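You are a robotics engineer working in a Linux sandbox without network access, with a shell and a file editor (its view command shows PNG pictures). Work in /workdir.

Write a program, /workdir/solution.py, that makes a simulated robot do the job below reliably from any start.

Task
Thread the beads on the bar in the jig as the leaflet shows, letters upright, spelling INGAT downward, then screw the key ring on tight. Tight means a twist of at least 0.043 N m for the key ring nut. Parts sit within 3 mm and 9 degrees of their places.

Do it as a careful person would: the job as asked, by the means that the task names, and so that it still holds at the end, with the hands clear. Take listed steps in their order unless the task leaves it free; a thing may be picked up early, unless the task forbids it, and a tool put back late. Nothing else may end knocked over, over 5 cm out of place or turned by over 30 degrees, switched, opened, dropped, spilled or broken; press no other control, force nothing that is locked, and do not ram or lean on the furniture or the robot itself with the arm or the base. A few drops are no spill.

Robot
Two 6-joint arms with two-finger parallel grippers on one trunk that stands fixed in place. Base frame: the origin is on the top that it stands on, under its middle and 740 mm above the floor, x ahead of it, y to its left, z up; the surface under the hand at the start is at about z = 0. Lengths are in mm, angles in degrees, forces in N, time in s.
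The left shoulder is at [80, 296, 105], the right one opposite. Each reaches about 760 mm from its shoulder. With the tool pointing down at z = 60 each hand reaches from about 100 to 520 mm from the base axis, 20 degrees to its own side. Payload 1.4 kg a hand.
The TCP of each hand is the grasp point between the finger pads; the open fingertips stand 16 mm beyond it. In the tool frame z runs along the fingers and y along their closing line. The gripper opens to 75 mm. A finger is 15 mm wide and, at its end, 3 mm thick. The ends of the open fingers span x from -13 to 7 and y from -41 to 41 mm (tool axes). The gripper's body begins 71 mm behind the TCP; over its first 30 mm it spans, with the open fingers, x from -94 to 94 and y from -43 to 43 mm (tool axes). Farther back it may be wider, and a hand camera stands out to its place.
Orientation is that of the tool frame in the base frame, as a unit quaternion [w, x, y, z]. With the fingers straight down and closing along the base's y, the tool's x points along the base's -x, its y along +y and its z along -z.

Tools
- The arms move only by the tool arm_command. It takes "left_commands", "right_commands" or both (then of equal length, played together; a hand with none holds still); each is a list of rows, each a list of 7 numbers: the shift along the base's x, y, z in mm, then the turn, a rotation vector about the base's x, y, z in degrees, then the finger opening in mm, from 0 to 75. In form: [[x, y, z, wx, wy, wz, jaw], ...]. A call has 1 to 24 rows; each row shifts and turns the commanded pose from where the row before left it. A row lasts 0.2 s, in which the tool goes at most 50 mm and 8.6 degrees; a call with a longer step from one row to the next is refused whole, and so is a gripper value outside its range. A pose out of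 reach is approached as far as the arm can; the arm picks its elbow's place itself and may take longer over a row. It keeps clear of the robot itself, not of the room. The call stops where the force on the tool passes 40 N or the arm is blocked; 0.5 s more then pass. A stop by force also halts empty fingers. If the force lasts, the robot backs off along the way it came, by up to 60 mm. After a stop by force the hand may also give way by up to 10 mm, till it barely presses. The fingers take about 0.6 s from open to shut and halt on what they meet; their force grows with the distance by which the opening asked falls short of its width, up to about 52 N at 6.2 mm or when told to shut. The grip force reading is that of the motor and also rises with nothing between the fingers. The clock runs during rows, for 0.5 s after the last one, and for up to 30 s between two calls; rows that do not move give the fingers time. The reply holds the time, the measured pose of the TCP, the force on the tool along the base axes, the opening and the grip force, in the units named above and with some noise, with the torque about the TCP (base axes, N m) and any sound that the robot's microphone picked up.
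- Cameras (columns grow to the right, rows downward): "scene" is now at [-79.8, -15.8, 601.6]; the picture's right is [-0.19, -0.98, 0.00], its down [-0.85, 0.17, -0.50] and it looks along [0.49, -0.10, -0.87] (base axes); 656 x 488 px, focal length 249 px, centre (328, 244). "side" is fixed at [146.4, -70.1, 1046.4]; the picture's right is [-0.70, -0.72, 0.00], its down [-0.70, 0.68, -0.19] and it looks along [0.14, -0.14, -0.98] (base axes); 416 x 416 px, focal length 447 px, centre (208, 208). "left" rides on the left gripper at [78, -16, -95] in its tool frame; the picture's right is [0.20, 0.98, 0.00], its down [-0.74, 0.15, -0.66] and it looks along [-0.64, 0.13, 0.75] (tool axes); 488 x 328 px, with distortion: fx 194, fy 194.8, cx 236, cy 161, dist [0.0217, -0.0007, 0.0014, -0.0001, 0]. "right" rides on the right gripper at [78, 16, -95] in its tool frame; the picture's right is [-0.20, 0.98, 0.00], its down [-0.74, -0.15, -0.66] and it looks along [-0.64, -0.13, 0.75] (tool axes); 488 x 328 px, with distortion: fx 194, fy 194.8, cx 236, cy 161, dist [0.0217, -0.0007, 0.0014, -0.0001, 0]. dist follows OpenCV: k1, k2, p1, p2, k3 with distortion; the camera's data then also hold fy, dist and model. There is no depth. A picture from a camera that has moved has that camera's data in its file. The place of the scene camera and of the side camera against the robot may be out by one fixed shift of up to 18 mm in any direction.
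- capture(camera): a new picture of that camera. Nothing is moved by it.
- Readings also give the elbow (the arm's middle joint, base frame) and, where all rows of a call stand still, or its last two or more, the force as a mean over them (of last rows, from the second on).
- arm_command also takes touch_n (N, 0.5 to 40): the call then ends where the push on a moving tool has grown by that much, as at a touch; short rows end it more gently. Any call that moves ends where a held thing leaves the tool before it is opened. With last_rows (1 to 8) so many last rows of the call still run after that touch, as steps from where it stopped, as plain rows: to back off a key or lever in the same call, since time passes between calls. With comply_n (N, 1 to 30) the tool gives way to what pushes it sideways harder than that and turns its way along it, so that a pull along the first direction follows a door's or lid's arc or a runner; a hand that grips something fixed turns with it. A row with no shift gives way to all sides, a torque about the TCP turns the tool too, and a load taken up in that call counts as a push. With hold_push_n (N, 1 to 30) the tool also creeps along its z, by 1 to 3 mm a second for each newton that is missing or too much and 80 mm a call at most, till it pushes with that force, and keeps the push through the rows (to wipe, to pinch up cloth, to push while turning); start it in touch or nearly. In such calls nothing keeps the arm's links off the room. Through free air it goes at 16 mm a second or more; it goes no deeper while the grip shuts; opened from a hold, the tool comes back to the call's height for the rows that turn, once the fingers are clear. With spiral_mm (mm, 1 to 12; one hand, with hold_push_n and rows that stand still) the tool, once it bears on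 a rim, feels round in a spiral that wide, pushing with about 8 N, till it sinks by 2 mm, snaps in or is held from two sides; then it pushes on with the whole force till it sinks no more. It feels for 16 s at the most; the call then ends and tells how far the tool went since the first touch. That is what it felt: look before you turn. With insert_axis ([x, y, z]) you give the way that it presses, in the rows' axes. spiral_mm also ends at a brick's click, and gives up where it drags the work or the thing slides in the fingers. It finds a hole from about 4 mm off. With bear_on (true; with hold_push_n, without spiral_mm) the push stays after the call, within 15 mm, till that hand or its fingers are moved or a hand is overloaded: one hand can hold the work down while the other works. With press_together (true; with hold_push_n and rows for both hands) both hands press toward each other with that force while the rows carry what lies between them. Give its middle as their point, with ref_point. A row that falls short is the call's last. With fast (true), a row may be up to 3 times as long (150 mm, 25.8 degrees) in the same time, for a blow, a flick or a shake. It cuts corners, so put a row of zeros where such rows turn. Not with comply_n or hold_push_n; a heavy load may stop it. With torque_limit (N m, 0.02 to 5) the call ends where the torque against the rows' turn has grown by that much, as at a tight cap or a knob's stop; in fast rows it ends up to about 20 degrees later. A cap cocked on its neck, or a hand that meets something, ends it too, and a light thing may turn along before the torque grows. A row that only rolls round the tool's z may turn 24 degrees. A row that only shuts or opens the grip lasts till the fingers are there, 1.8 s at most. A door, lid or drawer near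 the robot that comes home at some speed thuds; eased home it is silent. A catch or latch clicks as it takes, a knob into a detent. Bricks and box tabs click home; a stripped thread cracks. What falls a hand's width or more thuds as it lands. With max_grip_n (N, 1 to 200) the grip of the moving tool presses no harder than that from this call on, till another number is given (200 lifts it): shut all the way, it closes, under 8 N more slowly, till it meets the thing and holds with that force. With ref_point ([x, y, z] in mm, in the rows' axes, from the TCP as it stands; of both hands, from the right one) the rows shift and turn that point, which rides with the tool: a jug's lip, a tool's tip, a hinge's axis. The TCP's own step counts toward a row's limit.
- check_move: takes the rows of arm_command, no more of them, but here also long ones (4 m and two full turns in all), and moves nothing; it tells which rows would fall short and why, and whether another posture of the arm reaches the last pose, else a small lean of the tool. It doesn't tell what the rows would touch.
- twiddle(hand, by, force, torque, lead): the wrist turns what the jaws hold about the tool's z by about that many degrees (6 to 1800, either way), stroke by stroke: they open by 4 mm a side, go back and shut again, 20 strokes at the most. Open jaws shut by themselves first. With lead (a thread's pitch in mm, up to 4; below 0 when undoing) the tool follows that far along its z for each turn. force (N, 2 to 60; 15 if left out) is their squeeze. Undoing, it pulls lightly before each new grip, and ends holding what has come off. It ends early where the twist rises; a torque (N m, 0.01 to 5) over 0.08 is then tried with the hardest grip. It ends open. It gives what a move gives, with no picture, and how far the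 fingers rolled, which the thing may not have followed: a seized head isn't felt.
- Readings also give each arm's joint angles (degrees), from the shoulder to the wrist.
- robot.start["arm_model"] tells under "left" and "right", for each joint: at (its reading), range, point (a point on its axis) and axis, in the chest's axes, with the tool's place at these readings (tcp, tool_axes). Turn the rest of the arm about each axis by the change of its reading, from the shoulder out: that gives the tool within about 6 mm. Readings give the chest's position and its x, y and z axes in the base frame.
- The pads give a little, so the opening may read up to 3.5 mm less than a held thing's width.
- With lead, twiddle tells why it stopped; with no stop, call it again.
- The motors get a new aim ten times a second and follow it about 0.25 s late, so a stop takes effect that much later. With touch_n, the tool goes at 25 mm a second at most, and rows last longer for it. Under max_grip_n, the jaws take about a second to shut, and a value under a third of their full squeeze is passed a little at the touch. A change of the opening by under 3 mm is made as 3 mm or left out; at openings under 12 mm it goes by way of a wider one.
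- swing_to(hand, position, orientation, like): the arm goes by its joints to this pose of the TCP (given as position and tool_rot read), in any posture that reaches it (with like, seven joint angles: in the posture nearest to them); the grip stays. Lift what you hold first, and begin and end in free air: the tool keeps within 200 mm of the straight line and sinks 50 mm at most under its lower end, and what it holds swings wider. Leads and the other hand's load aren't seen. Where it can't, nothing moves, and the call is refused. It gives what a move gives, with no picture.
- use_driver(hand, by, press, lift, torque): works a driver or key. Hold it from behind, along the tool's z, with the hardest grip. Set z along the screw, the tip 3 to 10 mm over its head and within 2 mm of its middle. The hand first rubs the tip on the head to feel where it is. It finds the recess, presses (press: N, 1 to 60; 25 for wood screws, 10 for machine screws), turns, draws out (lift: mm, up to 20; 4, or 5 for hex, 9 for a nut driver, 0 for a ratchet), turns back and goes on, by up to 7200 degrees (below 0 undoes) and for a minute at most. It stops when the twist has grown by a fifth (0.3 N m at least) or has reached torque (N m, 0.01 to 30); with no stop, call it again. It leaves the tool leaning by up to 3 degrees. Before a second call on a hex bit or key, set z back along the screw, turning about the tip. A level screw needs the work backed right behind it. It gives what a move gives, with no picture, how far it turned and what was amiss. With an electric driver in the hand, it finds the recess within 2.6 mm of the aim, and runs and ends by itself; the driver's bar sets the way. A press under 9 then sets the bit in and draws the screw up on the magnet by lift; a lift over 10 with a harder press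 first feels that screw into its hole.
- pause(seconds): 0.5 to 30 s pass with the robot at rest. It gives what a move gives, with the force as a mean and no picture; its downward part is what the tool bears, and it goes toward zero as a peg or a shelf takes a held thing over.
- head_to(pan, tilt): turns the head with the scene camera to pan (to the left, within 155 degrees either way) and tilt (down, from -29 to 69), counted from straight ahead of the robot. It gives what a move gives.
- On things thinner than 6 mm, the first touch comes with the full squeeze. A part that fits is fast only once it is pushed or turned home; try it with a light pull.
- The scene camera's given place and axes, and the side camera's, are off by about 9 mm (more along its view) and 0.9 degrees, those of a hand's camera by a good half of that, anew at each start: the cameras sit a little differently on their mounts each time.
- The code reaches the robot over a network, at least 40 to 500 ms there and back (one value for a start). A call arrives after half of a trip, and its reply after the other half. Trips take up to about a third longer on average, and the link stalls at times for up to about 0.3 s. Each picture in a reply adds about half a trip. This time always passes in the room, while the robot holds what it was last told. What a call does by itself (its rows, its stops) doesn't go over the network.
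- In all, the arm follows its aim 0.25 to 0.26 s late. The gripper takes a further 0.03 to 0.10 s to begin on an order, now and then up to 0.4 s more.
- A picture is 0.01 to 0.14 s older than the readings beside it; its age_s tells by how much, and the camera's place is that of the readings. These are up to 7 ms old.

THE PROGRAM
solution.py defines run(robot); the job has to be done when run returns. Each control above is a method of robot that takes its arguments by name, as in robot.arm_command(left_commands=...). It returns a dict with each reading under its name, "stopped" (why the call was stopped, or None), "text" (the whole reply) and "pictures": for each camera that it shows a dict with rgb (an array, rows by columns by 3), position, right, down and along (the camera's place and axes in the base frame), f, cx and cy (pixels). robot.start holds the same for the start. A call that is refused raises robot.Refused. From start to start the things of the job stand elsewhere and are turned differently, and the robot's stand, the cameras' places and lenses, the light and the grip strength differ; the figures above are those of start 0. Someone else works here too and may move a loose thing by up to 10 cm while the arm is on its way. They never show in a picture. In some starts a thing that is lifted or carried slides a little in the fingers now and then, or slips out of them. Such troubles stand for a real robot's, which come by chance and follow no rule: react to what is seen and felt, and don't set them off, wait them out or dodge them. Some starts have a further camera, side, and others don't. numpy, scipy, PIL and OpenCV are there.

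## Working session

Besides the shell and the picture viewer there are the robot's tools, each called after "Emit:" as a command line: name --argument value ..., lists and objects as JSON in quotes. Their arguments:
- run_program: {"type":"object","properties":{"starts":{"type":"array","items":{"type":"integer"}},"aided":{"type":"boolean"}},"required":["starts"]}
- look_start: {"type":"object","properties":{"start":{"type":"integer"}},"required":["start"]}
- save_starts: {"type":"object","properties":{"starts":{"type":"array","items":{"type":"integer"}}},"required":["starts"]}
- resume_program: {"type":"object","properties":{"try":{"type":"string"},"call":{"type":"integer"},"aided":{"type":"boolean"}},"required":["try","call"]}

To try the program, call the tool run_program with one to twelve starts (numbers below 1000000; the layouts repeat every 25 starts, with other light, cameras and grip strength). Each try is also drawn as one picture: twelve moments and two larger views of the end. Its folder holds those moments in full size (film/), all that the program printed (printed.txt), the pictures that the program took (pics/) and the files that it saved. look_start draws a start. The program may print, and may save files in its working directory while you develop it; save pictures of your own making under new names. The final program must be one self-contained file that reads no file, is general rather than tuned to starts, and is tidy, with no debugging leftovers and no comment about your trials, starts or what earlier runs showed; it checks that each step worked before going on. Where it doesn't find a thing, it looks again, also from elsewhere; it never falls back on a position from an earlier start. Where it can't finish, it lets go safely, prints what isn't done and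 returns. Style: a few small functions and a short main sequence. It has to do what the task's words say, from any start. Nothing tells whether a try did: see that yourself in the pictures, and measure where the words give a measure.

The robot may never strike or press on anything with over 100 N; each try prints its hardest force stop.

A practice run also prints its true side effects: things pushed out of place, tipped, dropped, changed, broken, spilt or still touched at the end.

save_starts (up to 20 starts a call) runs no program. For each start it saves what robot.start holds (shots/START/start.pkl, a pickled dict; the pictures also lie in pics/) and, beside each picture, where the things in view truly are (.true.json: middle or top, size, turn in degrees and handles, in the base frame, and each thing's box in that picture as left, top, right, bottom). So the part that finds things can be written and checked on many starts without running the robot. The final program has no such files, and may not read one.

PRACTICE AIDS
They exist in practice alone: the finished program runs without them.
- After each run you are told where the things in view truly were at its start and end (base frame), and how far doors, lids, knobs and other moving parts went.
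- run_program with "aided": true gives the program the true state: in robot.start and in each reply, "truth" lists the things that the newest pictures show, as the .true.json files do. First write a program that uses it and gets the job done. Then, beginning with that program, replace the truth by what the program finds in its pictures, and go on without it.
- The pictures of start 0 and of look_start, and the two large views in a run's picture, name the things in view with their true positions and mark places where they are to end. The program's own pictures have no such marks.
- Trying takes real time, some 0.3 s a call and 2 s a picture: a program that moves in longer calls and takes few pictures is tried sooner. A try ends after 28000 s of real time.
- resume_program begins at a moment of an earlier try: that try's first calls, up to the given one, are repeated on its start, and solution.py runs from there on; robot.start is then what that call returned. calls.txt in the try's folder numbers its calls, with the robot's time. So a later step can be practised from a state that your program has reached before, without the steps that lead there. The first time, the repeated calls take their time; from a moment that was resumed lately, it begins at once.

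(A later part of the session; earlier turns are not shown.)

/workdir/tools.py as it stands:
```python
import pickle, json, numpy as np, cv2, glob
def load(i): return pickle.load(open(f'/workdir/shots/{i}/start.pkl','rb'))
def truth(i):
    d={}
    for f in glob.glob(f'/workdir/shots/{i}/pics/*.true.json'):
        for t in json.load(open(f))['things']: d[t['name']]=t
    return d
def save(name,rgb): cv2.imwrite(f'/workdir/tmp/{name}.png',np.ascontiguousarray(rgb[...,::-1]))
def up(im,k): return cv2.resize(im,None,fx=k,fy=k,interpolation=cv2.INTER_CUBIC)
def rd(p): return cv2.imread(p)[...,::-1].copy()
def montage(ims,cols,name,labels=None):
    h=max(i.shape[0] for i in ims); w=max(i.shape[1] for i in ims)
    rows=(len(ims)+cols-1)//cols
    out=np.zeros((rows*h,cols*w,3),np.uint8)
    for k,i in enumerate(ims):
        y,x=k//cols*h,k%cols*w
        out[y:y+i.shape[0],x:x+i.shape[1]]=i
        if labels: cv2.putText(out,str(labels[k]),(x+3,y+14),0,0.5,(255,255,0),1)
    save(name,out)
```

```bash
cd /workdir; ls runs/005_start2/; python3 - <<'E'
import re
L=open('runs/005_start2/printed.txt').read().split('\n')
print(L[0][:600]);print(L[1][:600])
for l in L[2:]:
    if not l: continue
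    l=re.sub(r'\s+',' ',l); l=re.sub(r' T \[.*?\]','',l); l=l.replace('go cmd','').replace('None','').replace(' jaw 74.9','').replace(' 0.0,','')
    l=re.sub(r' at \[.*?\]','',l)
    print(l[:260])
E
```

```text
calls.txt
film
film.png
log.pkl
pics
printed.txt
solution.py
dict_keys(['stopped', 'text', 'taken', 'truth', 'pictures'])
{'position': array([ 322.4, -279.2,  218.1]), 'right': array([0.21, 0.98, 0.01]), 'down': array([ 0.75, -0.17,  0.65]), 'along': array([ 0.63, -0.13, -0.76]), 'f': 194.0, 'cx': 236.0, 'cy': 161.0, 'fy': 194.8, 'dist': array([ 0.02, -0.  ,  0.  , -0.  ,  0.  ]), 'model': 'radial', 'age_s': 0.041}
 [ 400. -330. 120.] err [-2.2 3.5 2.8] [ 0.57 0.57 -1.03]  F [0.2, 0.3, 0.4] q [-4.3, 25.6, 73.7, 81.4, 89.5, -3.3] 0.0 []
 [ 400. -330. 80.] err [-4. 2.9 6.4] [ 0.57 0.92 -0.34]  F [2.0, -0.2, 0.3] q [-4.3, 25.4, 82.3, 73.3, 89.5, -4.0] 0.1 []
 [ 401.5 -330. 80. ] err [-1.2 2.8 5.5] [ 0.46 -0.11 -0.34]  F [0.9, 0.2, -0.7] q [-4.3, 25.5, 82.3, 72.2, 89.5, -4.0] 0.1 []
 [ 403. -330. 80.] err [-2.7 2.8 5.5] [ 0.46 -0.11 -0.34]  F [-0.2, 0.1, -0.2] q [-4.3, 25.5, 82.2, 72.2, 89.5, -4.0] 0.0 []
 [ 404.5 -330. 80. ] err [-4.1 2.6 5. ] [ 0.46 0.11 -0.46]  F [-1.8, -0.1, -0.5] q [-4.3, 25.7, 82.2, 72.3, 89.5, -4.0] 0.1 []
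 [ 406. -330. 80.] err [-5.6 2.8 3.3] [ 0.46 0.46 -0.34]  F [-2.6, -0.7, 0.0] q [-4.3, 26.0, 82.1, 72.3, 89.5, -4.0] 0.0 []
 [ 407.5 -330. 80. ] err [-4.4 2.5 3. ] [ 0.46 0.23 -0.34]  F [-3.8, 0.3, 0.0] q [-4.3, 26.4, 81.5, 72.3, 89.5, -4.0] 0.0 []
 [ 409. -330. 80.] err [-4.4 2.4 2.7] [ 0.46 0.23 -0.34]  F [-2.7, -0.4] q [-4.3, 26.7, 81.1, 72.4, 89.5, -4.0] 0.0 []
 [ 410.5 -330. 80. ] err [-4.3 2.7 2.2] [ 0.46 0.11 -0.34]  F [-3.1, 1.2, -0.8] q [-4.3, 27.1, 80.7, 72.4, 89.5, -4.0] 0.0 []
 [ 409. -330. 80.] err [-2.2 2.3 2.5] [ 0.57 0. -0.34]  F [-2.0, 0.6, 0.2] q [-4.3, 27.1, 80.6, 72.4, 89.5, -4.0] 0.1 []
 [ 407.5 -330. 80. ] err [-0.7 2.3 2.5] [ 0.57 0. -0.34]  F [-1.8, 0.9, -0.7] q [-4.3, 27.1, 80.6, 72.3, 89.5, -4.0] 0.0 []
 [ 406. -330. 80.] err [0.7 2. 2.5] [ 0.46 0. -0.34]  F [0.5, 0.4, 0.7] q [-4.4, 27.1, 80.6, 72.3, 89.5, -4.0] 0.0 []
 [ 404.5 -330. 80. ] err [2.1 2. 2.4] [ 0.46 0. -0.34]  F [1.1, 0.5, 1.6] q [-4.4, 27.0, 80.7, 72.3, 89.5, -4.0] 0.0 []
 [ 403. -330. 80.] err [1.9 2.3 1.1] [ 0.46 0.34 -0.34]  F [2.5, -0.6, 1.1] q [-4.3, 27.0, 81.1, 72.3, 89.5, -4.0] 0.1 []
 [ 401.5 -330. 80. ] err [ 1.2 2.2 -0.7] [ 0.46 0.8 -0.46]  F [1.7, 0.3, 0.4] q [-4.3, 27.0, 81.6, 72.2, 89.5, -4.0] 0.0 []
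 [ 400. -330. 80.] err [ 0.2 2.4 -2.3] [ 0.57 1.26 -0.34]  F [2.1, 0.8, 0.4] q [-4.4, 26.9, 82.2, 72.2, 89.5, -4.0] 0.0 []
 [ 398.5 -330. 80. ] err [ 0. 2.7 -4.6] [ 0.57 1.6 -0.34]  F [2.8, -0.1, -0.4] q [-4.4, 26.9, 82.7, 72.0, 89.5, -4.0] 0.0 []
 [ 397. -330. 80.] err [-0.3 2.6 -6.2] [ 0.57 1.95 -0.46]  F [2.6, 0.8] q [-4.4, 26.8, 83.3, 71.8, 89.5, -4.0] 0.2 []
 [ 395.5 -330. 80. ] err [-0.9 2.8 -5.6] [ 0.57 1.95 -0.46]  F [2.6, -0.2, 0.7] q [-4.4, 26.3, 83.9, 71.7, 89.5, -4.0] 0.0 []
 [ 397. -330. 80.] err [-2.2 2.9 -5.5] [ 0.57 1.83 -0.46]  F [2.1, 0.7, 0.5] q [-4.4, 26.3, 83.9, 71.7, 89.5, -4.0] 0.0 []
 [ 398.5 -330. 80. ] err [-3.6 2.8 -5.4] [ 0.57 1.83 -0.46]  F [0.5, 0.7, 0.3] q [-4.4, 26.3, 83.8, 71.7, 89.5, -4.0] 0.0 []
 [ 400. -330. 80.] err [-5. 2.7 -5.4] [ 0.57 1.83 -0.46]  F [0.3, 0.4, -0.1] q [-4.4, 26.3, 83.8, 71.7, 89.5, -4.0] 0.1 []
 [ 401.5 -330. 80. ] err [-6.2 2.8 -5. ] [ 0.57 1.83 -0.46]  F [-1.5, -0.4, -0.8] q [-4.4, 26.4, 83.7, 71.8, 89.5, -4.0] 0.2 []
 [ 403. -330. 80.] err [-5.9 2.6 -3.7] [ 0.57 1.49 -0.34]  F [-1.4, 0.5, -0.9] q [-4.3, 26.4, 83.3, 71.8, 89.5, -4.0] 0.0 []
 [ 404.5 -330. 80. ] err [-5.5 2.6 -2.1] [ 0.46 1.03 -0.34]  F [-2.3, 0.7, -1.0] q [-4.3, 26.4, 82.8, 71.8, 89.5, -4.0] 0.0 []
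 [ 406. -330. 80.] err [-4.7 2.4 -0.4] [ 0.46 0.57 -0.34]  F [-1.8, 0.3, -1.0] q [-4.3, 26.4, 82.3, 71.8, 89.5, -4.0] 0.0 []
 [ 406. -328.5 80. ] err [-4.2 1.6 -0.4] [ 0.46 0.46 -0.23]  F [-1.4, -0.4, -0.9] q [-4.2, 26.5, 82.3, 71.8, 89.5, -4.0] 0.0 []
 [ 406. -327. 80.] err [-4.4 0.5 -0.4] [ 0.46 0.46 -0.23]  F [-2.7, -0.1, -0.2] q [-4.1, 26.5, 82.3, 71.8, 89.5, -4.0] 0.0 []
 [ 406. -325.5 80. ] err [-4.3 -0.9 -0.4] [ 0.46 0.46 -0.11]  F [-1.6, 0.1, -0.5] q [-4.1, 26.5, 82.3, 71.8, 89.5, -4.0] 0.0 []
 [ 406. -324. 80.] err [-4. -1.6 -0.2] [ 0.46 0.46 -0.11]  F [-1.9, -0.7, -2.3] q [-4.0, 26.5, 82.2, 71.8, 89.5, -3.9] 0.1 []
 [ 406. -322.5 80. ] err [-3.7 -1.2 -0.2] [0.46 0.46 0.23]  F [-1.1, 1.0, -0.3] q [-3.7, 26.5, 82.2, 71.8, 89.5, -3.9] 0.1 []
 [ 406. -321. 80.] err [-3.7 -1.9 -0.2] [0.46 0.46 0.23]  F [-2.1, -0.5, -1.9] q [-3.5, 26.5, 82.2, 71.8, 89.5, -3.8] 0.1 []
 [ 406. -319.5 80. ] err [-3.7 -2.1 -0.1] [0.46 0.46 0.23]  F [-2.5, -0.9, -0.4] q [-3.4, 26.5, 82.2, 71.8, 89.5, -3.6] 0.1 []
 [ 406. -321. 80.] err [-3.7 -0.6 0. ] [0.46 0.46 0.23]  F [-3.0, -0.4, -0.5] q [-3.4, 26.5, 82.2, 71.8, 89.5, -3.6] 0.1 []
 [ 406. -322.5 80. ] err [-3.6 0.8 0. ] [0.46 0.34 0.23]  F [-1.6, -0.4, -1.2] q [-3.4, 26.5, 82.2, 71.8, 89.5, -3.6] 0.1 []
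 [ 406. -324. 80.] err [-3.5 1.8 0.1] [0.46 0.34 0.11]  F [-1.4, -0.2, -0.5] q [-3.5, 26.5, 82.1, 71.8, 89.5, -3.6] 0.1 []
 [ 406. -325.5 80. ] err [-3.4 2.3 -0.1] [0.46 0.46 0. ]  F [-1.6, 0.4, -0.5] q [-3.6, 26.5, 82.1, 71.8, 89.5, -3.6] 0.0 []
 [ 406. -327. 80.] err [-3.4 3.4 0. ] [0.46 0.46 0. ]  F [-2.2, -0.7, -0.2] q [-3.7, 26.5, 82.1, 71.8, 89.5, -3.7] 0.1 []
 [ 406. -328.5 80. ] err [-3.3 4.8 0. ] [0.46 0.46 0. ]  F [-2.2, -0.2, -1.2] q [-3.7, 26.5, 82.1, 71.8, 89.5, -3.7] 0.2 []
 [ 406. -330. 80.] err [-3.3 5.4 0.2] [ 0.46 0.34 -0.23]  F [-2.7, 0.2, -0.7] q [-3.9, 26.5, 82.1, 71.8, 89.5, -3.7] 0.1 []
 [ 406. -331.5 80. ] err [-2.7 4.7 0.6] [ 0.46 0.23 -0.23]  F [-2.4, 0.5, -0.3] q [-4.2, 26.5, 81.9, 71.9, 89.6, -3.9] 0.1 []
 [ 406. -333. 80.] err [-2.4 5.1 0.8] [ 0.46 0.23 -0.23]  F [-2.7, 0.7, -0.7] q [-4.3, 26.5, 81.8, 71.9, 89.6, -4.1] 0.0 []
 [ 406. -334.5 80. ] err [-2.8 5. 0.8] [ 0.34 0.23 -0.23]  F [-1.6, 1.1, -0.3] q [-4.6, 26.5, 81.8, 71.8, 89.6, -4.4] 0.0 []
 [ 406. -333. 80.] err [-2.7 3.4 0.8] [ 0.46 0.23 -0.23]  F [-2.3, 1.0, -0.2] q [-4.6, 26.5, 81.8, 71.8, 89.6, -4.4] 0.1 []
 [ 406. -331.5 80. ] err [-2.6 2.1 0.8] [ 0.46 0.11 -0.23]  F [-1.2, 0.2, 0.1] q [-4.5, 26.5, 81.8, 71.8, 89.6, -4.4] 0.0 []
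 [ 406. -330. 80.] err [-2.3 1.5 0.8] [0.46 0.11 0. ]  F [-2.1, 0.1, -1.1] q [-4.4, 26.5, 81.8, 71.8, 89.6, -4.4] 0.3 []
 [ 406. -328.5 80. ] err [-2.2 0.5 0.9] [0.46 0.11 0. ]  F [-1.0, 0.4, -0.9] q [-4.3, 26.5, 81.8, 71.8, 89.6, -4.4] 0.1 []
 [ 406. -327. 80.] err [-2.1 -0.6 1. ] [0.46 0.11 0.11]  F [-1.2, 0.1, -0.1] q [-4.3, 26.5, 81.8, 71.8, 89.6, -4.3] 0.1 []
 [ 406. -325.5 80. ] err [-2. -2. 1.] [0.46 0.11 0.11]  F [-1.4, -0.2, -1.4] q [-4.3, 26.5, 81.8, 71.8, 89.6, -4.3] 0.2 []
 [ 406. -324. 80.] err [-2. -1.3 1. ] [0.46 0.11 0.34]  F [-1.7, 0.1, 0.5] q [-3.9, 26.5, 81.8, 71.8, 89.5, -4.2] 0.1 []
 [ 406. -324. 81.5] err [-1.9 -1.2 -0.5] [0.46 0.11 0.34]  F [-0.6, -0.4, -0.2] q [-3.9, 26.6, 81.7, 71.9, 89.5, -4.2] 0.1 []
 [ 406. -324. 83.] err [-1.8 -1.2 -1.7] [0.46 0.11 0.34]  F [-1.4, 0.5, -0.1] q [-3.9, 26.6, 81.6, 71.9, 89.5, -4.2] 0.1 []
 [ 406. -324. 84.5] err [-0.4 -1.3 -1.7] [ 0.34 -0.23 0.34]  F [-1.6, 0.3, -0.8] q [-3.9, 26.6, 81.2, 72.0, 89.6, -4.2] 0.1 []
 [ 406. -324. 86.] err [-1.3 -1.2 -3.1] [0.46 0. 0.34]  F [-2.2, 0.3, -2.7] q [-3.9, 26.6, 81.2, 72.2, 89.6, -4.2] 0.1 []
 [ 406. -324. 87.5] err [-1.5 -1.3 -3.6] [0.57 0.11 0.34]  F [-2.3, -0.5, -0.2] q [-3.9, 26.6, 81.0, 72.5, 89.6, -4.2] 0.0 []
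 [ 406. -324. 89.] err [-1.7 -1.2 -4.5] [0.57 0.11 0.34]  F [-2.1, 0.3, -1.5] q [-3.9, 26.6, 80.9, 72.7, 89.6, -4.2] 0.0 []
 [ 406. -324. 90.5] err [-1.4 -1.2 -4.6] [0.57 0.11 0.34]  F [-1.7, -0.1, -1.2] q [-3.9, 26.6, 80.5, 73.0, 89.6, -4.2] 0.1 []
 [ 406. -324. 89.] err [-1.1 -1.2 -2.6] [0.46 0.11 0.34]  F [-0.5, -0.2, -1.0] q [-3.9, 26.6, 80.4, 73.1, 89.6, -4.2] 0.1 []
 [ 406. -324. 87.5] err [-1. -1.1 -1.1] [0.46 0. 0.34]  F [-0.5, 0.1, -0.5] q [-3.9, 26.6, 80.4, 73.1, 89.6, -4.2] 0.0 []
 [ 406. -324. 86.] err [-0.9 -1.1 0.4] [0.46 0. 0.34]  F [-0.3, 0.4, 0.5] q [-3.8, 26.6, 80.4, 73.0, 89.6, -4.2] 0.0 []
 [ 406. -324. 84.5] err [-0.8 -1.3 2. ] [0.46 0. 0.34]  F [-1.0, -0.6, 0.3] q [-3.8, 26.6, 80.4, 73.0, 89.6, -4.2] 0.0 []
 [ 406. -324. 83.] err [-0.8 -1.3 3.5] [0.46 0. 0.34]  F [-0.2, -0.2, -0.5] q [-3.8, 26.6, 80.4, 73.0, 89.6, -4.2] 0.1 []
 [ 406. -324. 81.5] err [-0.8 -1.2 4.9] [0.46 0. 0.34]  F [-0.2, -0.5, -1.0] q [-3.8, 26.6, 80.4, 73.0, 89.6, -4.2] 0.1 []
 [ 406. -324. 80.] err [-0.3 -1.2 6.2] [ 0.46 -0.11 0.34]  F [-0.3, -0.1, 1.1] q [-3.8, 26.6, 80.5, 72.8, 89.6, -4.2] 0.0 []
 [ 406. -324. 78.5] err [ 0.1 -1.1 6.3] [ 0.46 -0.23 0.34]  F [0.9, 0.3, 0.3] q [-3.8, 26.6, 80.8, 72.4, 89.6, -4.2] 0.1 []
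 [ 406. -324. 77.] err [-1.1 -1.1 5.4] [ 0.46 -0.11 0.34]  F [0.4, -0.1, 1.7] q [-3.8, 26.6, 81.3, 72.1, 89.6, -4.2] 0.1 []
 [ 406. -324. 75.5] err [ 0.1 -0.8 6.7] [ 0.46 -0.34 0.34]  F [0.9, -0.8, 1.4] q [-3.8, 26.6, 81.3, 71.8, 89.6, -4.2] 0.1 []
 [ 406. -324. 77.] err [ 0.1 -0.8 5.2] [ 0.46 -0.34 0.34]  F [0.0, 1.2] q [-3.8, 26.6, 81.4, 71.8, 89.6, -4.2] 0.1 []
 [ 406. -324. 78.5] err [ 0. -0.8 3.7] [ 0.46 -0.34 0.34]  F [0.3, 0.6, 0.4] q [-3.8, 26.6, 81.4, 71.8, 89.6, -4.2] 0.0 []
 [ 406. -324. 80.] err [ 0. -0.7 2.2] [ 0.34 -0.23 0.46]  F [-0.7, -0.5, 0.3] q [-3.8, 26.6, 81.3, 71.8, 89.6, -4.1] 0.1 []
 [ 406. -324. 81.5] err [ 0. -0.7 0.7] [ 0.34 -0.23 0.46]  F [-0.4, 0.0] q [-3.8, 26.6, 81.3, 71.9, 89.6, -4.1] 0.1 []
 [ 406. -324. 83.] err [-0.1 -0.6 -0.7] [ 0.34 -0.23 0.46]  F [-1.6, -0.9] q [-3.8, 26.6, 81.3, 71.9, 89.6, -4.1] 0.1 []
 [ 406. -324. 84.5] err [-0.2 -0.6 -2.1] [ 0.34 -0.23 0.46]  F [-2.4, -0.8, -0.9] q [-3.8, 26.6, 81.3, 71.9, 89.6, -4.1] 0.1 []
 [ 406. -324. 86.] err [-1.2 -0.5 -2.8] [0.46 0.11 0.46]  F [-1.7, 0.4, -0.7] q [-3.8, 26.6, 81.1, 72.4, 89.6, -4.1] 0.1 []
 [ 400. -330. 60.] err [-1.5 -1.1 -5.3] [ 0.49 1.81 -1.57]  F [3.0, -0.5, 0.6] q [-0.3, 24.8, 90.4, 66.6, 89.5, -43.7] 0.0 []
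 [ 400. -330. 60.] err [-1.4 -0.2 -4.9] [ 0.41 1.7 -1.46]  F [1.6, -0.1, 0.3] q [2.1, 18.1, 99.6, 64.0, 89.5, -86.4] 0.1 []
 [ 400. -330. 60.] err [ 3.2 2.4 -1.1] [ 0.36 -0.03 1.67]  F [2.7, 0.1, 0.2] q [-8.9, 25.0, 89.0, 65.9, 89.7, 34.4] 0.1 []
 [ 400. -330. 60.] err [-1.3 3.6 -3.7] [0.65 1.3 1.78]  F [2.0, -0.4, -0.1] q [-11.8, 19.3, 97.7, 64.3, 89.7, 76.5] 0.1 []
 [ 450. -330. 60.] err [-2. -4.6 -5.7] [-0.14 1.87 -1.7 ]  F [2.3, 0.4, -0.1] q [-5.4, 12.0, 109.4, 30.6, 88.4, -3.3] 0.1 []
 [ 450. -330. 60.] err [ 3.7 -1.1 1.3] [ 0.58 -13.35 -0.69]  F [-3.7, -0.2, -0.2] q [-4.2, 47.5, 53.7, 85.6, 89.8, -3.7] 0.1 ['right hand out of reach, approached as far as the arm can: row 6 (row 6: joint 4 at its end (1 is at the shoulder); short by 2.0 mm a
 [ 450. -330. 60.] err [ -4.1 -1.2 -10.7] [-1.06 -6.47 -6.01]  F [2.7, -0.7, -0.5] q [-15.9, 35.1, 79.9, 64.1, 60.0, -11.3] 0.0 []
 [ 450. -330. 60.] err [-0.2 1.4 4.4] [ 1.61 -9.78 6.07]  F [0.3, -0.1, 0.0] q [7.6, 28.1, 86.9, 56.0, 119.2, 1.8] 0.2 []
 [ 520. -330. 60.] err [-3.1 -1.3 -8.7] [-0.54 -8.96 -0.91]  F [2.5, -0.8, 0.0] q [-4.0, 25.8, 91.7, 33.5, 88.9, -2.9] 0.1 []
 [ 420. -330. 150.] err [7.9 0.8 0.9] [ -0.26 -12.16 -0.51]  F [1.3, 0.6, 1.3] q [-5.1, 1.3, 100.5, 46.0, 87.8, -4.0] 0.1 []
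 [ 300. -330. 185.] err [ 1.6 -2.6 -6.8] [ 7.1 -7.1 -1.26]  F [0.6, 0.5, -0.6] q [-20.4, -16.7, 108.4, 71.5, 58.9, -59.4] 0.0 []
 [ 354. -205. 185.] err [-9.5 -2.6 -7. ] [ 7.8 -6.34 0.5 ]  F [-1.0, 0.3, -0.3] q [11.1, -12.2, 106.6, 56.0, 70.4, -28.9] 0.1 []
 [ 354. -205. 185.] err [-0.7 -0.3 -0.4] [ 0.67 -11.47 1.21]  F [-0.2, -1.6, -0.7] q [21.7, -13.9, 107.7, 51.4, 101.6, 17.1] 0.0 []
 [ 354. -205. 200.] err [ 0.9 -1.2 -1.1] [ 7.55 -7.86 -1.04]  F [0.5, 0.6, -0.9] q [8.1, -18.2, 111.1, 47.1, 65.3, -26.8] 0.1 []
 [230. -90. 185.] err [-1.4 0.6 -2.1] [ 8.63 -8.01 1.12]  F [-0.1, -0.5, -0.3] q [52.7, -23.3, 114.6, 52.1, 93.7, 5.4] 0.1 []
 [230. -90. 80.] err [2.7 4.2 5.1] [ 9.16 -9.51 -0.24]  F [-0.6, 0.2, 0.5] q [51.2, -1.2, 114.0, 54.1, 91.8, 6.2] 0.0 []
 [230. -90. 40.] err [-1.5 -0.2 5.8] [ 7.88 -8.54 -0.22]  F [-0.8, 0.5, 0.4] q [51.3, 1.0, 121.0, 46.5, 91.8, 6.3] 0.1 []
 [160. -60. 60.] err [-2.7 -3.2 -9.8] [ 6.94 -6.56 0.57]  F [0.3, -0.2, -1.6] q [66.2, -0.4, 121.3, 50.1, 93.1, 20.4] 0.1 []
 [160. -60. 60.] err [ 1.8 -4.8 -8.8] [ 9.55 1.57 -1.7 ]  F [0.4, -0.7, -0.5] q [68.4, -0.6, 121.2, 51.0, 85.2, -29.6] 0.1 []
 [160. -60. 60.] err [ 1.4 -4.9 -7.9] [ 5.89 8.12 -1.53]  F [0.3, -1.6, -0.8] q [69.5, -0.6, 120.8, 56.9, 80.4, -68.7] 0.0 []
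 [160. -60. 60.] err [-0.8 -1.8 -1.1] [ 8.62 -4.71 1.22]  F [2.0, 1.4, 0.6] q [68.6, -19.1, 137.8, 31.6, 93.6, 6.4] 0.1 []
 [230. -90. 185.] err [-3.3 3.2 -3. ] [ 8.73 -7.64 0.51]  F [-1.2, -0.1, -1.0] q [53.4, -23.0, 114.6, 52.1, 94.1, 6.8] 0.1 []
```

```bash
cd /workdir; cat > g1.py <<'E'
from tools import *
from scipy.spatial.transform import Rotation as Rot
from scipy.optimize import least_squares
np.set_printoptions(precision=2,suppress=True,linewidth=150)
def rv(w): return cv2.Rodrigues(np.asarray(w,float))[0]
def rotz(d): return rv([0,0,np.radians(d)])
class View:
    def __init__(s,p):
        s.K=np.array([[p['f'],0,p['cx']],[0,p.get('fy',p['f']),p['cy']],[0,0,1.]])
        im=p['rgb']
        if 'dist' in p:
            mx,my=cv2.initUndistortRectifyMap(s.K,np.array(p['dist']),None,s.K,im.shape[1::-1],cv2.CV_32F)
            im=cv2.remap(im,mx,my,cv2.INTER_CUBIC,borderMode=cv2.BORDER_REPLICATE)
        s.im=im
        R=np.array([p['right'],p['down'],p['along']]).T
        u,_,vt=np.linalg.svd(R); s.R=u@vt; s.t=np.array(p['position'],float)
        h,w=im.shape[:2]
        yy,xx=np.mgrid[:h,:w]
        s.rays=np.dstack([xx,yy,np.ones_like(xx)])@np.linalg.inv(s.K).T
    def proj(s,P):
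        c=(np.asarray(P,float)-s.t)@s.R@s.K.T
        return c[...,:2]/c[...,2:]
    def ray(s,uv): return s.R@np.linalg.solve(s.K,[uv[0],uv[1],1])
    def hit(s,uv,z):
        d=s.ray(uv); return s.t+d*(z-s.t[2])/d[2]
def ridge(v):
    g=np.log(v.im.astype(np.float32).mean(2)+8)
    r=cv2.GaussianBlur(g,(0,0),0.7)-cv2.GaussianBlur(g,(0,0),2.0)
    sm=cv2.medianBlur(g,5)
    k=np.ones((7,7),np.uint8)
    flat=(cv2.dilate(sm,k)-cv2.erode(sm,k))<0.3
    return r,flat,g
def rect(v,Rb,tb,z,k=2,ext=(320,150)):
    u,w=np.meshgrid(np.arange(-ext[0],ext[0],1/k),np.arange(ext[1],-ext[1],-1/k))
    P=np.dstack([u,w,np.full_like(u,z)])@Rb.T+tb
    uv=v.proj(P).astype(np.float32)
    uv[((P-v.t)@v.R[:,2])<1]=-1
    return cv2.remap(v.im,uv[...,0],uv[...,1],cv2.INTER_CUBIC)
if __name__=='__main__':
    ims=[]
    for i in [2,9]:
        s=load(i);T=truth(i);b=T['bead board']
        v=View(s['pictures']['right']); r,flat,g=ridge(v)
        ims+= [np.dstack([np.clip(128+r*flat*1500,0,255).astype(np.uint8)]*3)]
        ims+=[rect(v,rotz(b['yaw']),np.array([*b['centre'][:2],0]),8,1.5)[:,400:]]
    montage(ims,2,'a')
E
python3 g1.py
```

```text
(no output)
```

View /workdir/tmp/a.png

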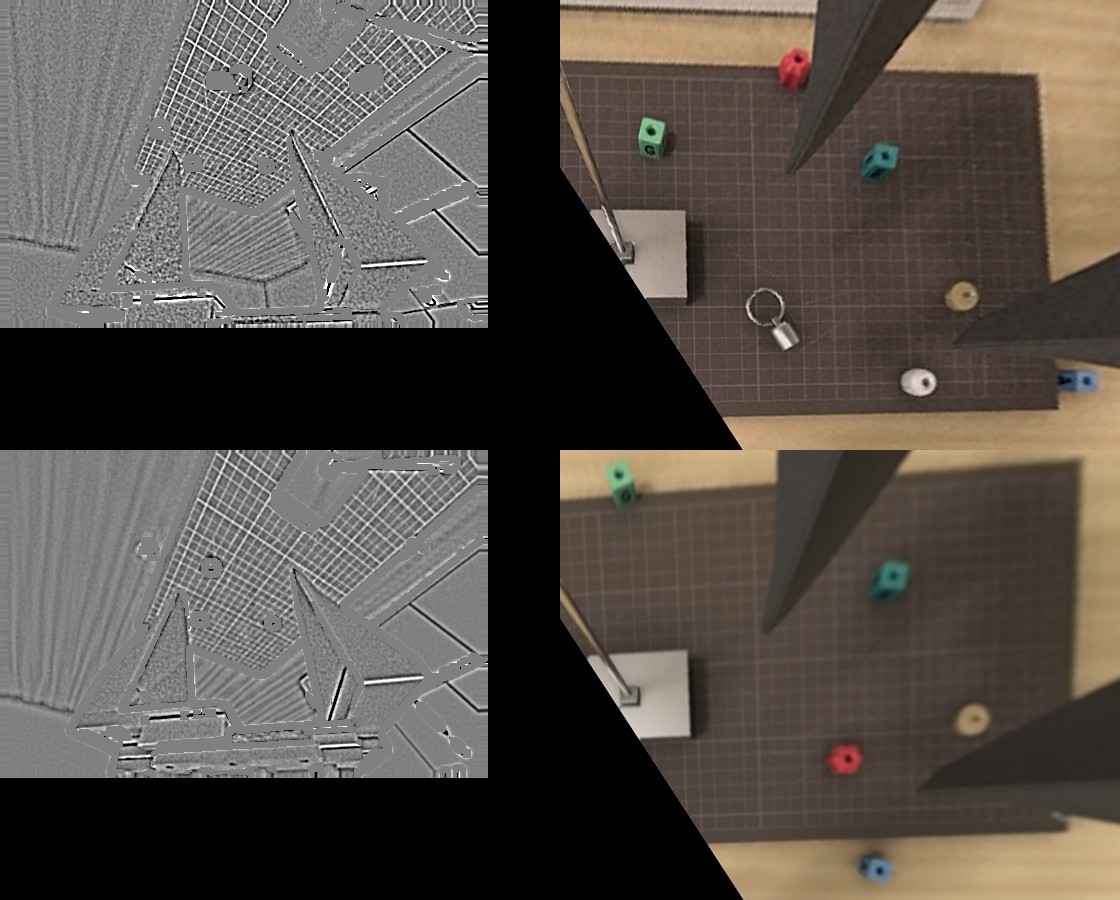

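```bash
cd /workdir; cat > g2.py <<'E'
from g1 import *
PITCH=10.
def grid_fit(v,R,t,verbose=False):
    """R,t: camera in board frame (z=0 at the board's face)."""
    r,flat,g=ridge(v)
    d=v.rays@R.T
    with np.errstate(all='ignore'):
        s=-t[2]/d[...,2]
    P=t+d*s[...,None]
    inside=(s>0)&(abs(P[...,0])<290)&(abs(P[...,1])<125)
    rng=np.linalg.norm(d,axis=2)*s
    size=np.abs(s*s/t[2])/v.K[0,0]   # mm per px, worst way
    level=np.median(g[inside])
    m=inside&flat&(cv2.GaussianBlur(g,(0,0),2)<level+0.45)&(size<2.6)
    m[:3]=m[-3:]=False;m[:,:3]=m[:,-3:]=False
    r=np.clip(r,-0.05,0.05)*m
    gx=cv2.Scharr(r,-1,1,0);gy=cv2.Scharr(r,-1,0,1)
    B=lambda a:cv2.GaussianBlur(a,(0,0),1.5)
    a,b=B(gx*gx-gy*gy),B(2*gx*gy); e=B(gx*gx+gy*gy)
    mag=np.hypot(a,b); ang=np.arctan2(b,a)/2
    ok=cv2.erode(m.astype(np.uint8),np.ones((5,5),np.uint8)).astype(bool)&(mag>0.6*e)
    x,y=v.rays[ok][:,0],v.rays[ok][:,1]
    c,sn=np.cos(ang[ok]),np.sin(ang[ok])
    n=np.c_[c,sn,-(c*x+sn*y)]; w0=np.minimum(mag[ok],np.percentile(mag[ok],70))
    for sc in (0.2,0.12,0.08,0.06,0.05,0.05):
        N=n@R.T; k=(abs(N[:,1])<abs(N[:,0])).astype(int); ax=np.eye(3)[k]
        res=(N*ax).sum(1); J=np.cross(N,ax); w=w0/(1+(res/sc)**2)**2
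        R=rv(-np.linalg.solve((J.T*w)@J,(J.T*w)@res))@R
    R1=R
    rays=v.rays[m]; val=r[m]; val=val-val.mean()
    d=rays@R.T; q=-d[:,:2]/d[:,2:]
    hs=t[2]*np.exp(np.arange(-0.25,0.25,0.004))
    def spec(u):
        h,ed=np.histogram(u,np.arange(u.min(),u.max()+0.004,0.004),weights=val); u=ed[:-1]+0.002
        return np.exp(2j*np.pi/PITCH*np.outer(hs,u))@h
    S=np.array([spec(q[:,0]),spec(q[:,1])]); k=np.abs(S).sum(0).argmax()
    xy=-np.angle(S[:,k])*PITCH/2/np.pi
    t=np.r_[t[:2]+(xy-t[:2]+5)%10-5,hs[k]]
    W=2*np.pi/PITCH
    for it in range(12):
        d=rays@R.T; s=-t[2]/d[:,2]; rel=d*s[:,None]; P=rel+t
        H=np.zeros((6,6));G=np.zeros(6);score=[]
        for k in (0,1):
            gr=np.zeros_like(d);gr[:,k]=1;gr[:,2]=-d[:,k]/d[:,2]
            J=np.c_[np.cross(rel,gr),gr]
            c,sn=np.cos(W*P[:,k]),np.sin(W*P[:,k])
            amp=(val*c).mean(); score.append(amp/val.std())
            H+=J.T@J*max(amp,0.15*val.std())*W; G+=J.T@(-val*sn)
        dx=np.linalg.solve(H,G)*0.8
        R=rv(dx[:3])@R;t=t+dx[3:]
    if verbose: print('n',m.sum(),'score',np.round(score,2),'last',dx*[57,57,57,1,1,1],'manh err',Rot.from_matrix(R@R1.T).as_rotvec(degrees=True))
    return R,t,min(score)
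if __name__=='__main__':
    ims=[]
    for i in [0,2,5,6,7,8,9,10,13,14,15,17,19,20,21,22,23,24,25,36]:
        s=load(i);T=truth(i);b=T['bead board']
        v=View(s['pictures']['right'])
        Rb=rotz(b['yaw']);tb=np.array([*b['centre'][:2],8])
        R,t,sc=grid_fit(v,Rb.T@v.R,Rb.T@(v.t-tb),True)
        print(i,Rot.from_matrix(Rb@R@v.R.T).as_rotvec(degrees=True),Rb@t+tb-v.t)
        v.R=Rb@R;v.t=Rb@t+tb
        if i in (2,7,9,13): 
            im=rect(v,Rb,tb*[1,1,0],8,2.5)[:,700:].copy()
            cv2.rectangle(im,(-700+int(40*2.5),int(35*2.5)),(-700+int(600*2.5),int(265*2.5)),(0,255,0),1)
            ims.append(im)
    montage(ims,2,'a')
E
time python3 g2.py
```

```text
n 38627 score [0.27 0.33] last [-0. -0. -0. -0.  0. -0.] manh err [-0.63  0.44 -0.07]
0 [0.82 1.4  1.49] [ 1.45 -1.75  4.86]
n 35175 score [0.19 0.26] last [ 0.  0.  0.  0. -0.  0.] manh err [-0.53  0.4   0.07]
2 [-0.17 -3.5  -0.9 ] [  2.34  -4.75 -12.91]
n 29906 score [0.2  0.29] last [-0.  0. -0. -0.  0.  0.] manh err [-2.88 -0.04 -0.11]
5 [-0.59 -0.94 -0.99] [4.83 3.17 2.24]
n 38612 score [0.23 0.28] last [ 0.  0.  0.  0. -0.  0.] manh err [-0.27  0.56 -0.1 ]
6 [-0.83  0.01  0.89] [ 6.7  -0.17  6.34]
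n 33548 score [0.21 0.29] last [-0. -0. -0. -0.  0.  0.] manh err [-1.76  0.16 -0.12]
7 [ 0.52 -3.55 -1.92] [4.28 8.06 2.43]
n 33250 score [0.23 0.31] last [ 0.  0.  0.  0. -0. -0.] manh err [-2.21  2.34  0.22]
8 [ 0.63  3.68 -5.43] [10.17 -3.1  16.79]
n 35315 score [0.26 0.36] last [-0. -0. -0. -0.  0.  0.] manh err [-1.87  0.79 -0.28]
9 [-0.85  4.36 -2.12] [4.53 6.13 5.47]
n 36764 score [0.23 0.32] last [-0.  0. -0.  0.  0.  0.] manh err [-1.62  0.4  -0.05]
10 [ 0.46 -2.77 -0.25] [ 6.7   0.98 -0.13]
n 32080 score [0.24 0.33] last [ 0.  0.  0.  0. -0.  0.] manh err [-1.18  1.95  0.15]
13 [-0.4   5.21 -5.09] [ 8.95 -5.37  7.6 ]
n 36174 score [0.22 0.3 ] last [-0.  0. -0. -0.  0.  0.] manh err [-1.51  0.11  0.01]
14 [ 0.39 -0.67 -0.62] [ 4.99 -1.47  7.06]
n 37049 score [0.2  0.27] last [-0. -0. -0. -0.  0. -0.] manh err [-1.41  0.86 -0.06]
15 [-0.57  0.45 -1.99] [4.1  6.   2.64]
n 36175 score [0.23 0.27] last [ 0.  0.  0.  0. -0.  0.] manh err [ 0.64  0.35 -0.2 ]
17 [ 1.94  2.22 -0.21] [-1.94 -4.67 11.54]
n 33320 score [0.24 0.33] last [-0.  0. -0.  0.  0.  0.] manh err [-2.54 -0.18  0.13]
19 [1.76 0.21 3.64] [ 1.91  8.22 -1.15]
n 37785 score [0.23 0.31] last [ 0. -0. -0. -0.  0. -0.] manh err [-1.04 -0.33 -0.13]
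20 [-0.07  2.02 -0.71] [2.63 4.37 1.73]
n 34310 score [0.24 0.32] last [ 0.  0.  0.  0. -0.  0.] manh err [-1.03  0.94  0.03]
21 [ 1.78 -1.53 -1.82] [-0.2  -1.39 -3.52]
n 38503 score [0.22 0.31] last [-0.  0.  0.  0. -0.  0.] manh err [-0.92  0.67  0.03]
22 [-2.   -0.96 -1.95] [ 3.37 -1.99  3.35]
n 32453 score [0.19 0.29] last [-0.  0. -0. -0.  0.  0.] manh err [-1.65  0.17  0.08]
23 [ 0.46  1.04 -1.7 ] [-1.19  3.43 -8.72]
n 34969 score [0.24 0.29] last [ 0.  0.  0.  0. -0.  0.] manh err [-1.01  1.35  0.03]
24 [ 1.64 -0.81  0.2 ] [ 4.3  -1.08  9.02]
n 42415 score [0.2  0.23] last [ 0.  0.  0.  0. -0.  0.] manh err [0.34 1.05 0.03]
25 [0.77 1.51 0.67] [ 3.41 -1.38 -8.14]
n 35514 score [0.24 0.33] last [-0.  0.  0. -0.  0.  0.] manh err [-2.87  0.4   0.26]
36 [-1.38  1.32  3.95] [7.39 2.99 1.36]
real	0m2.348s
user	0m4.012s
sys	0m0.186s
```

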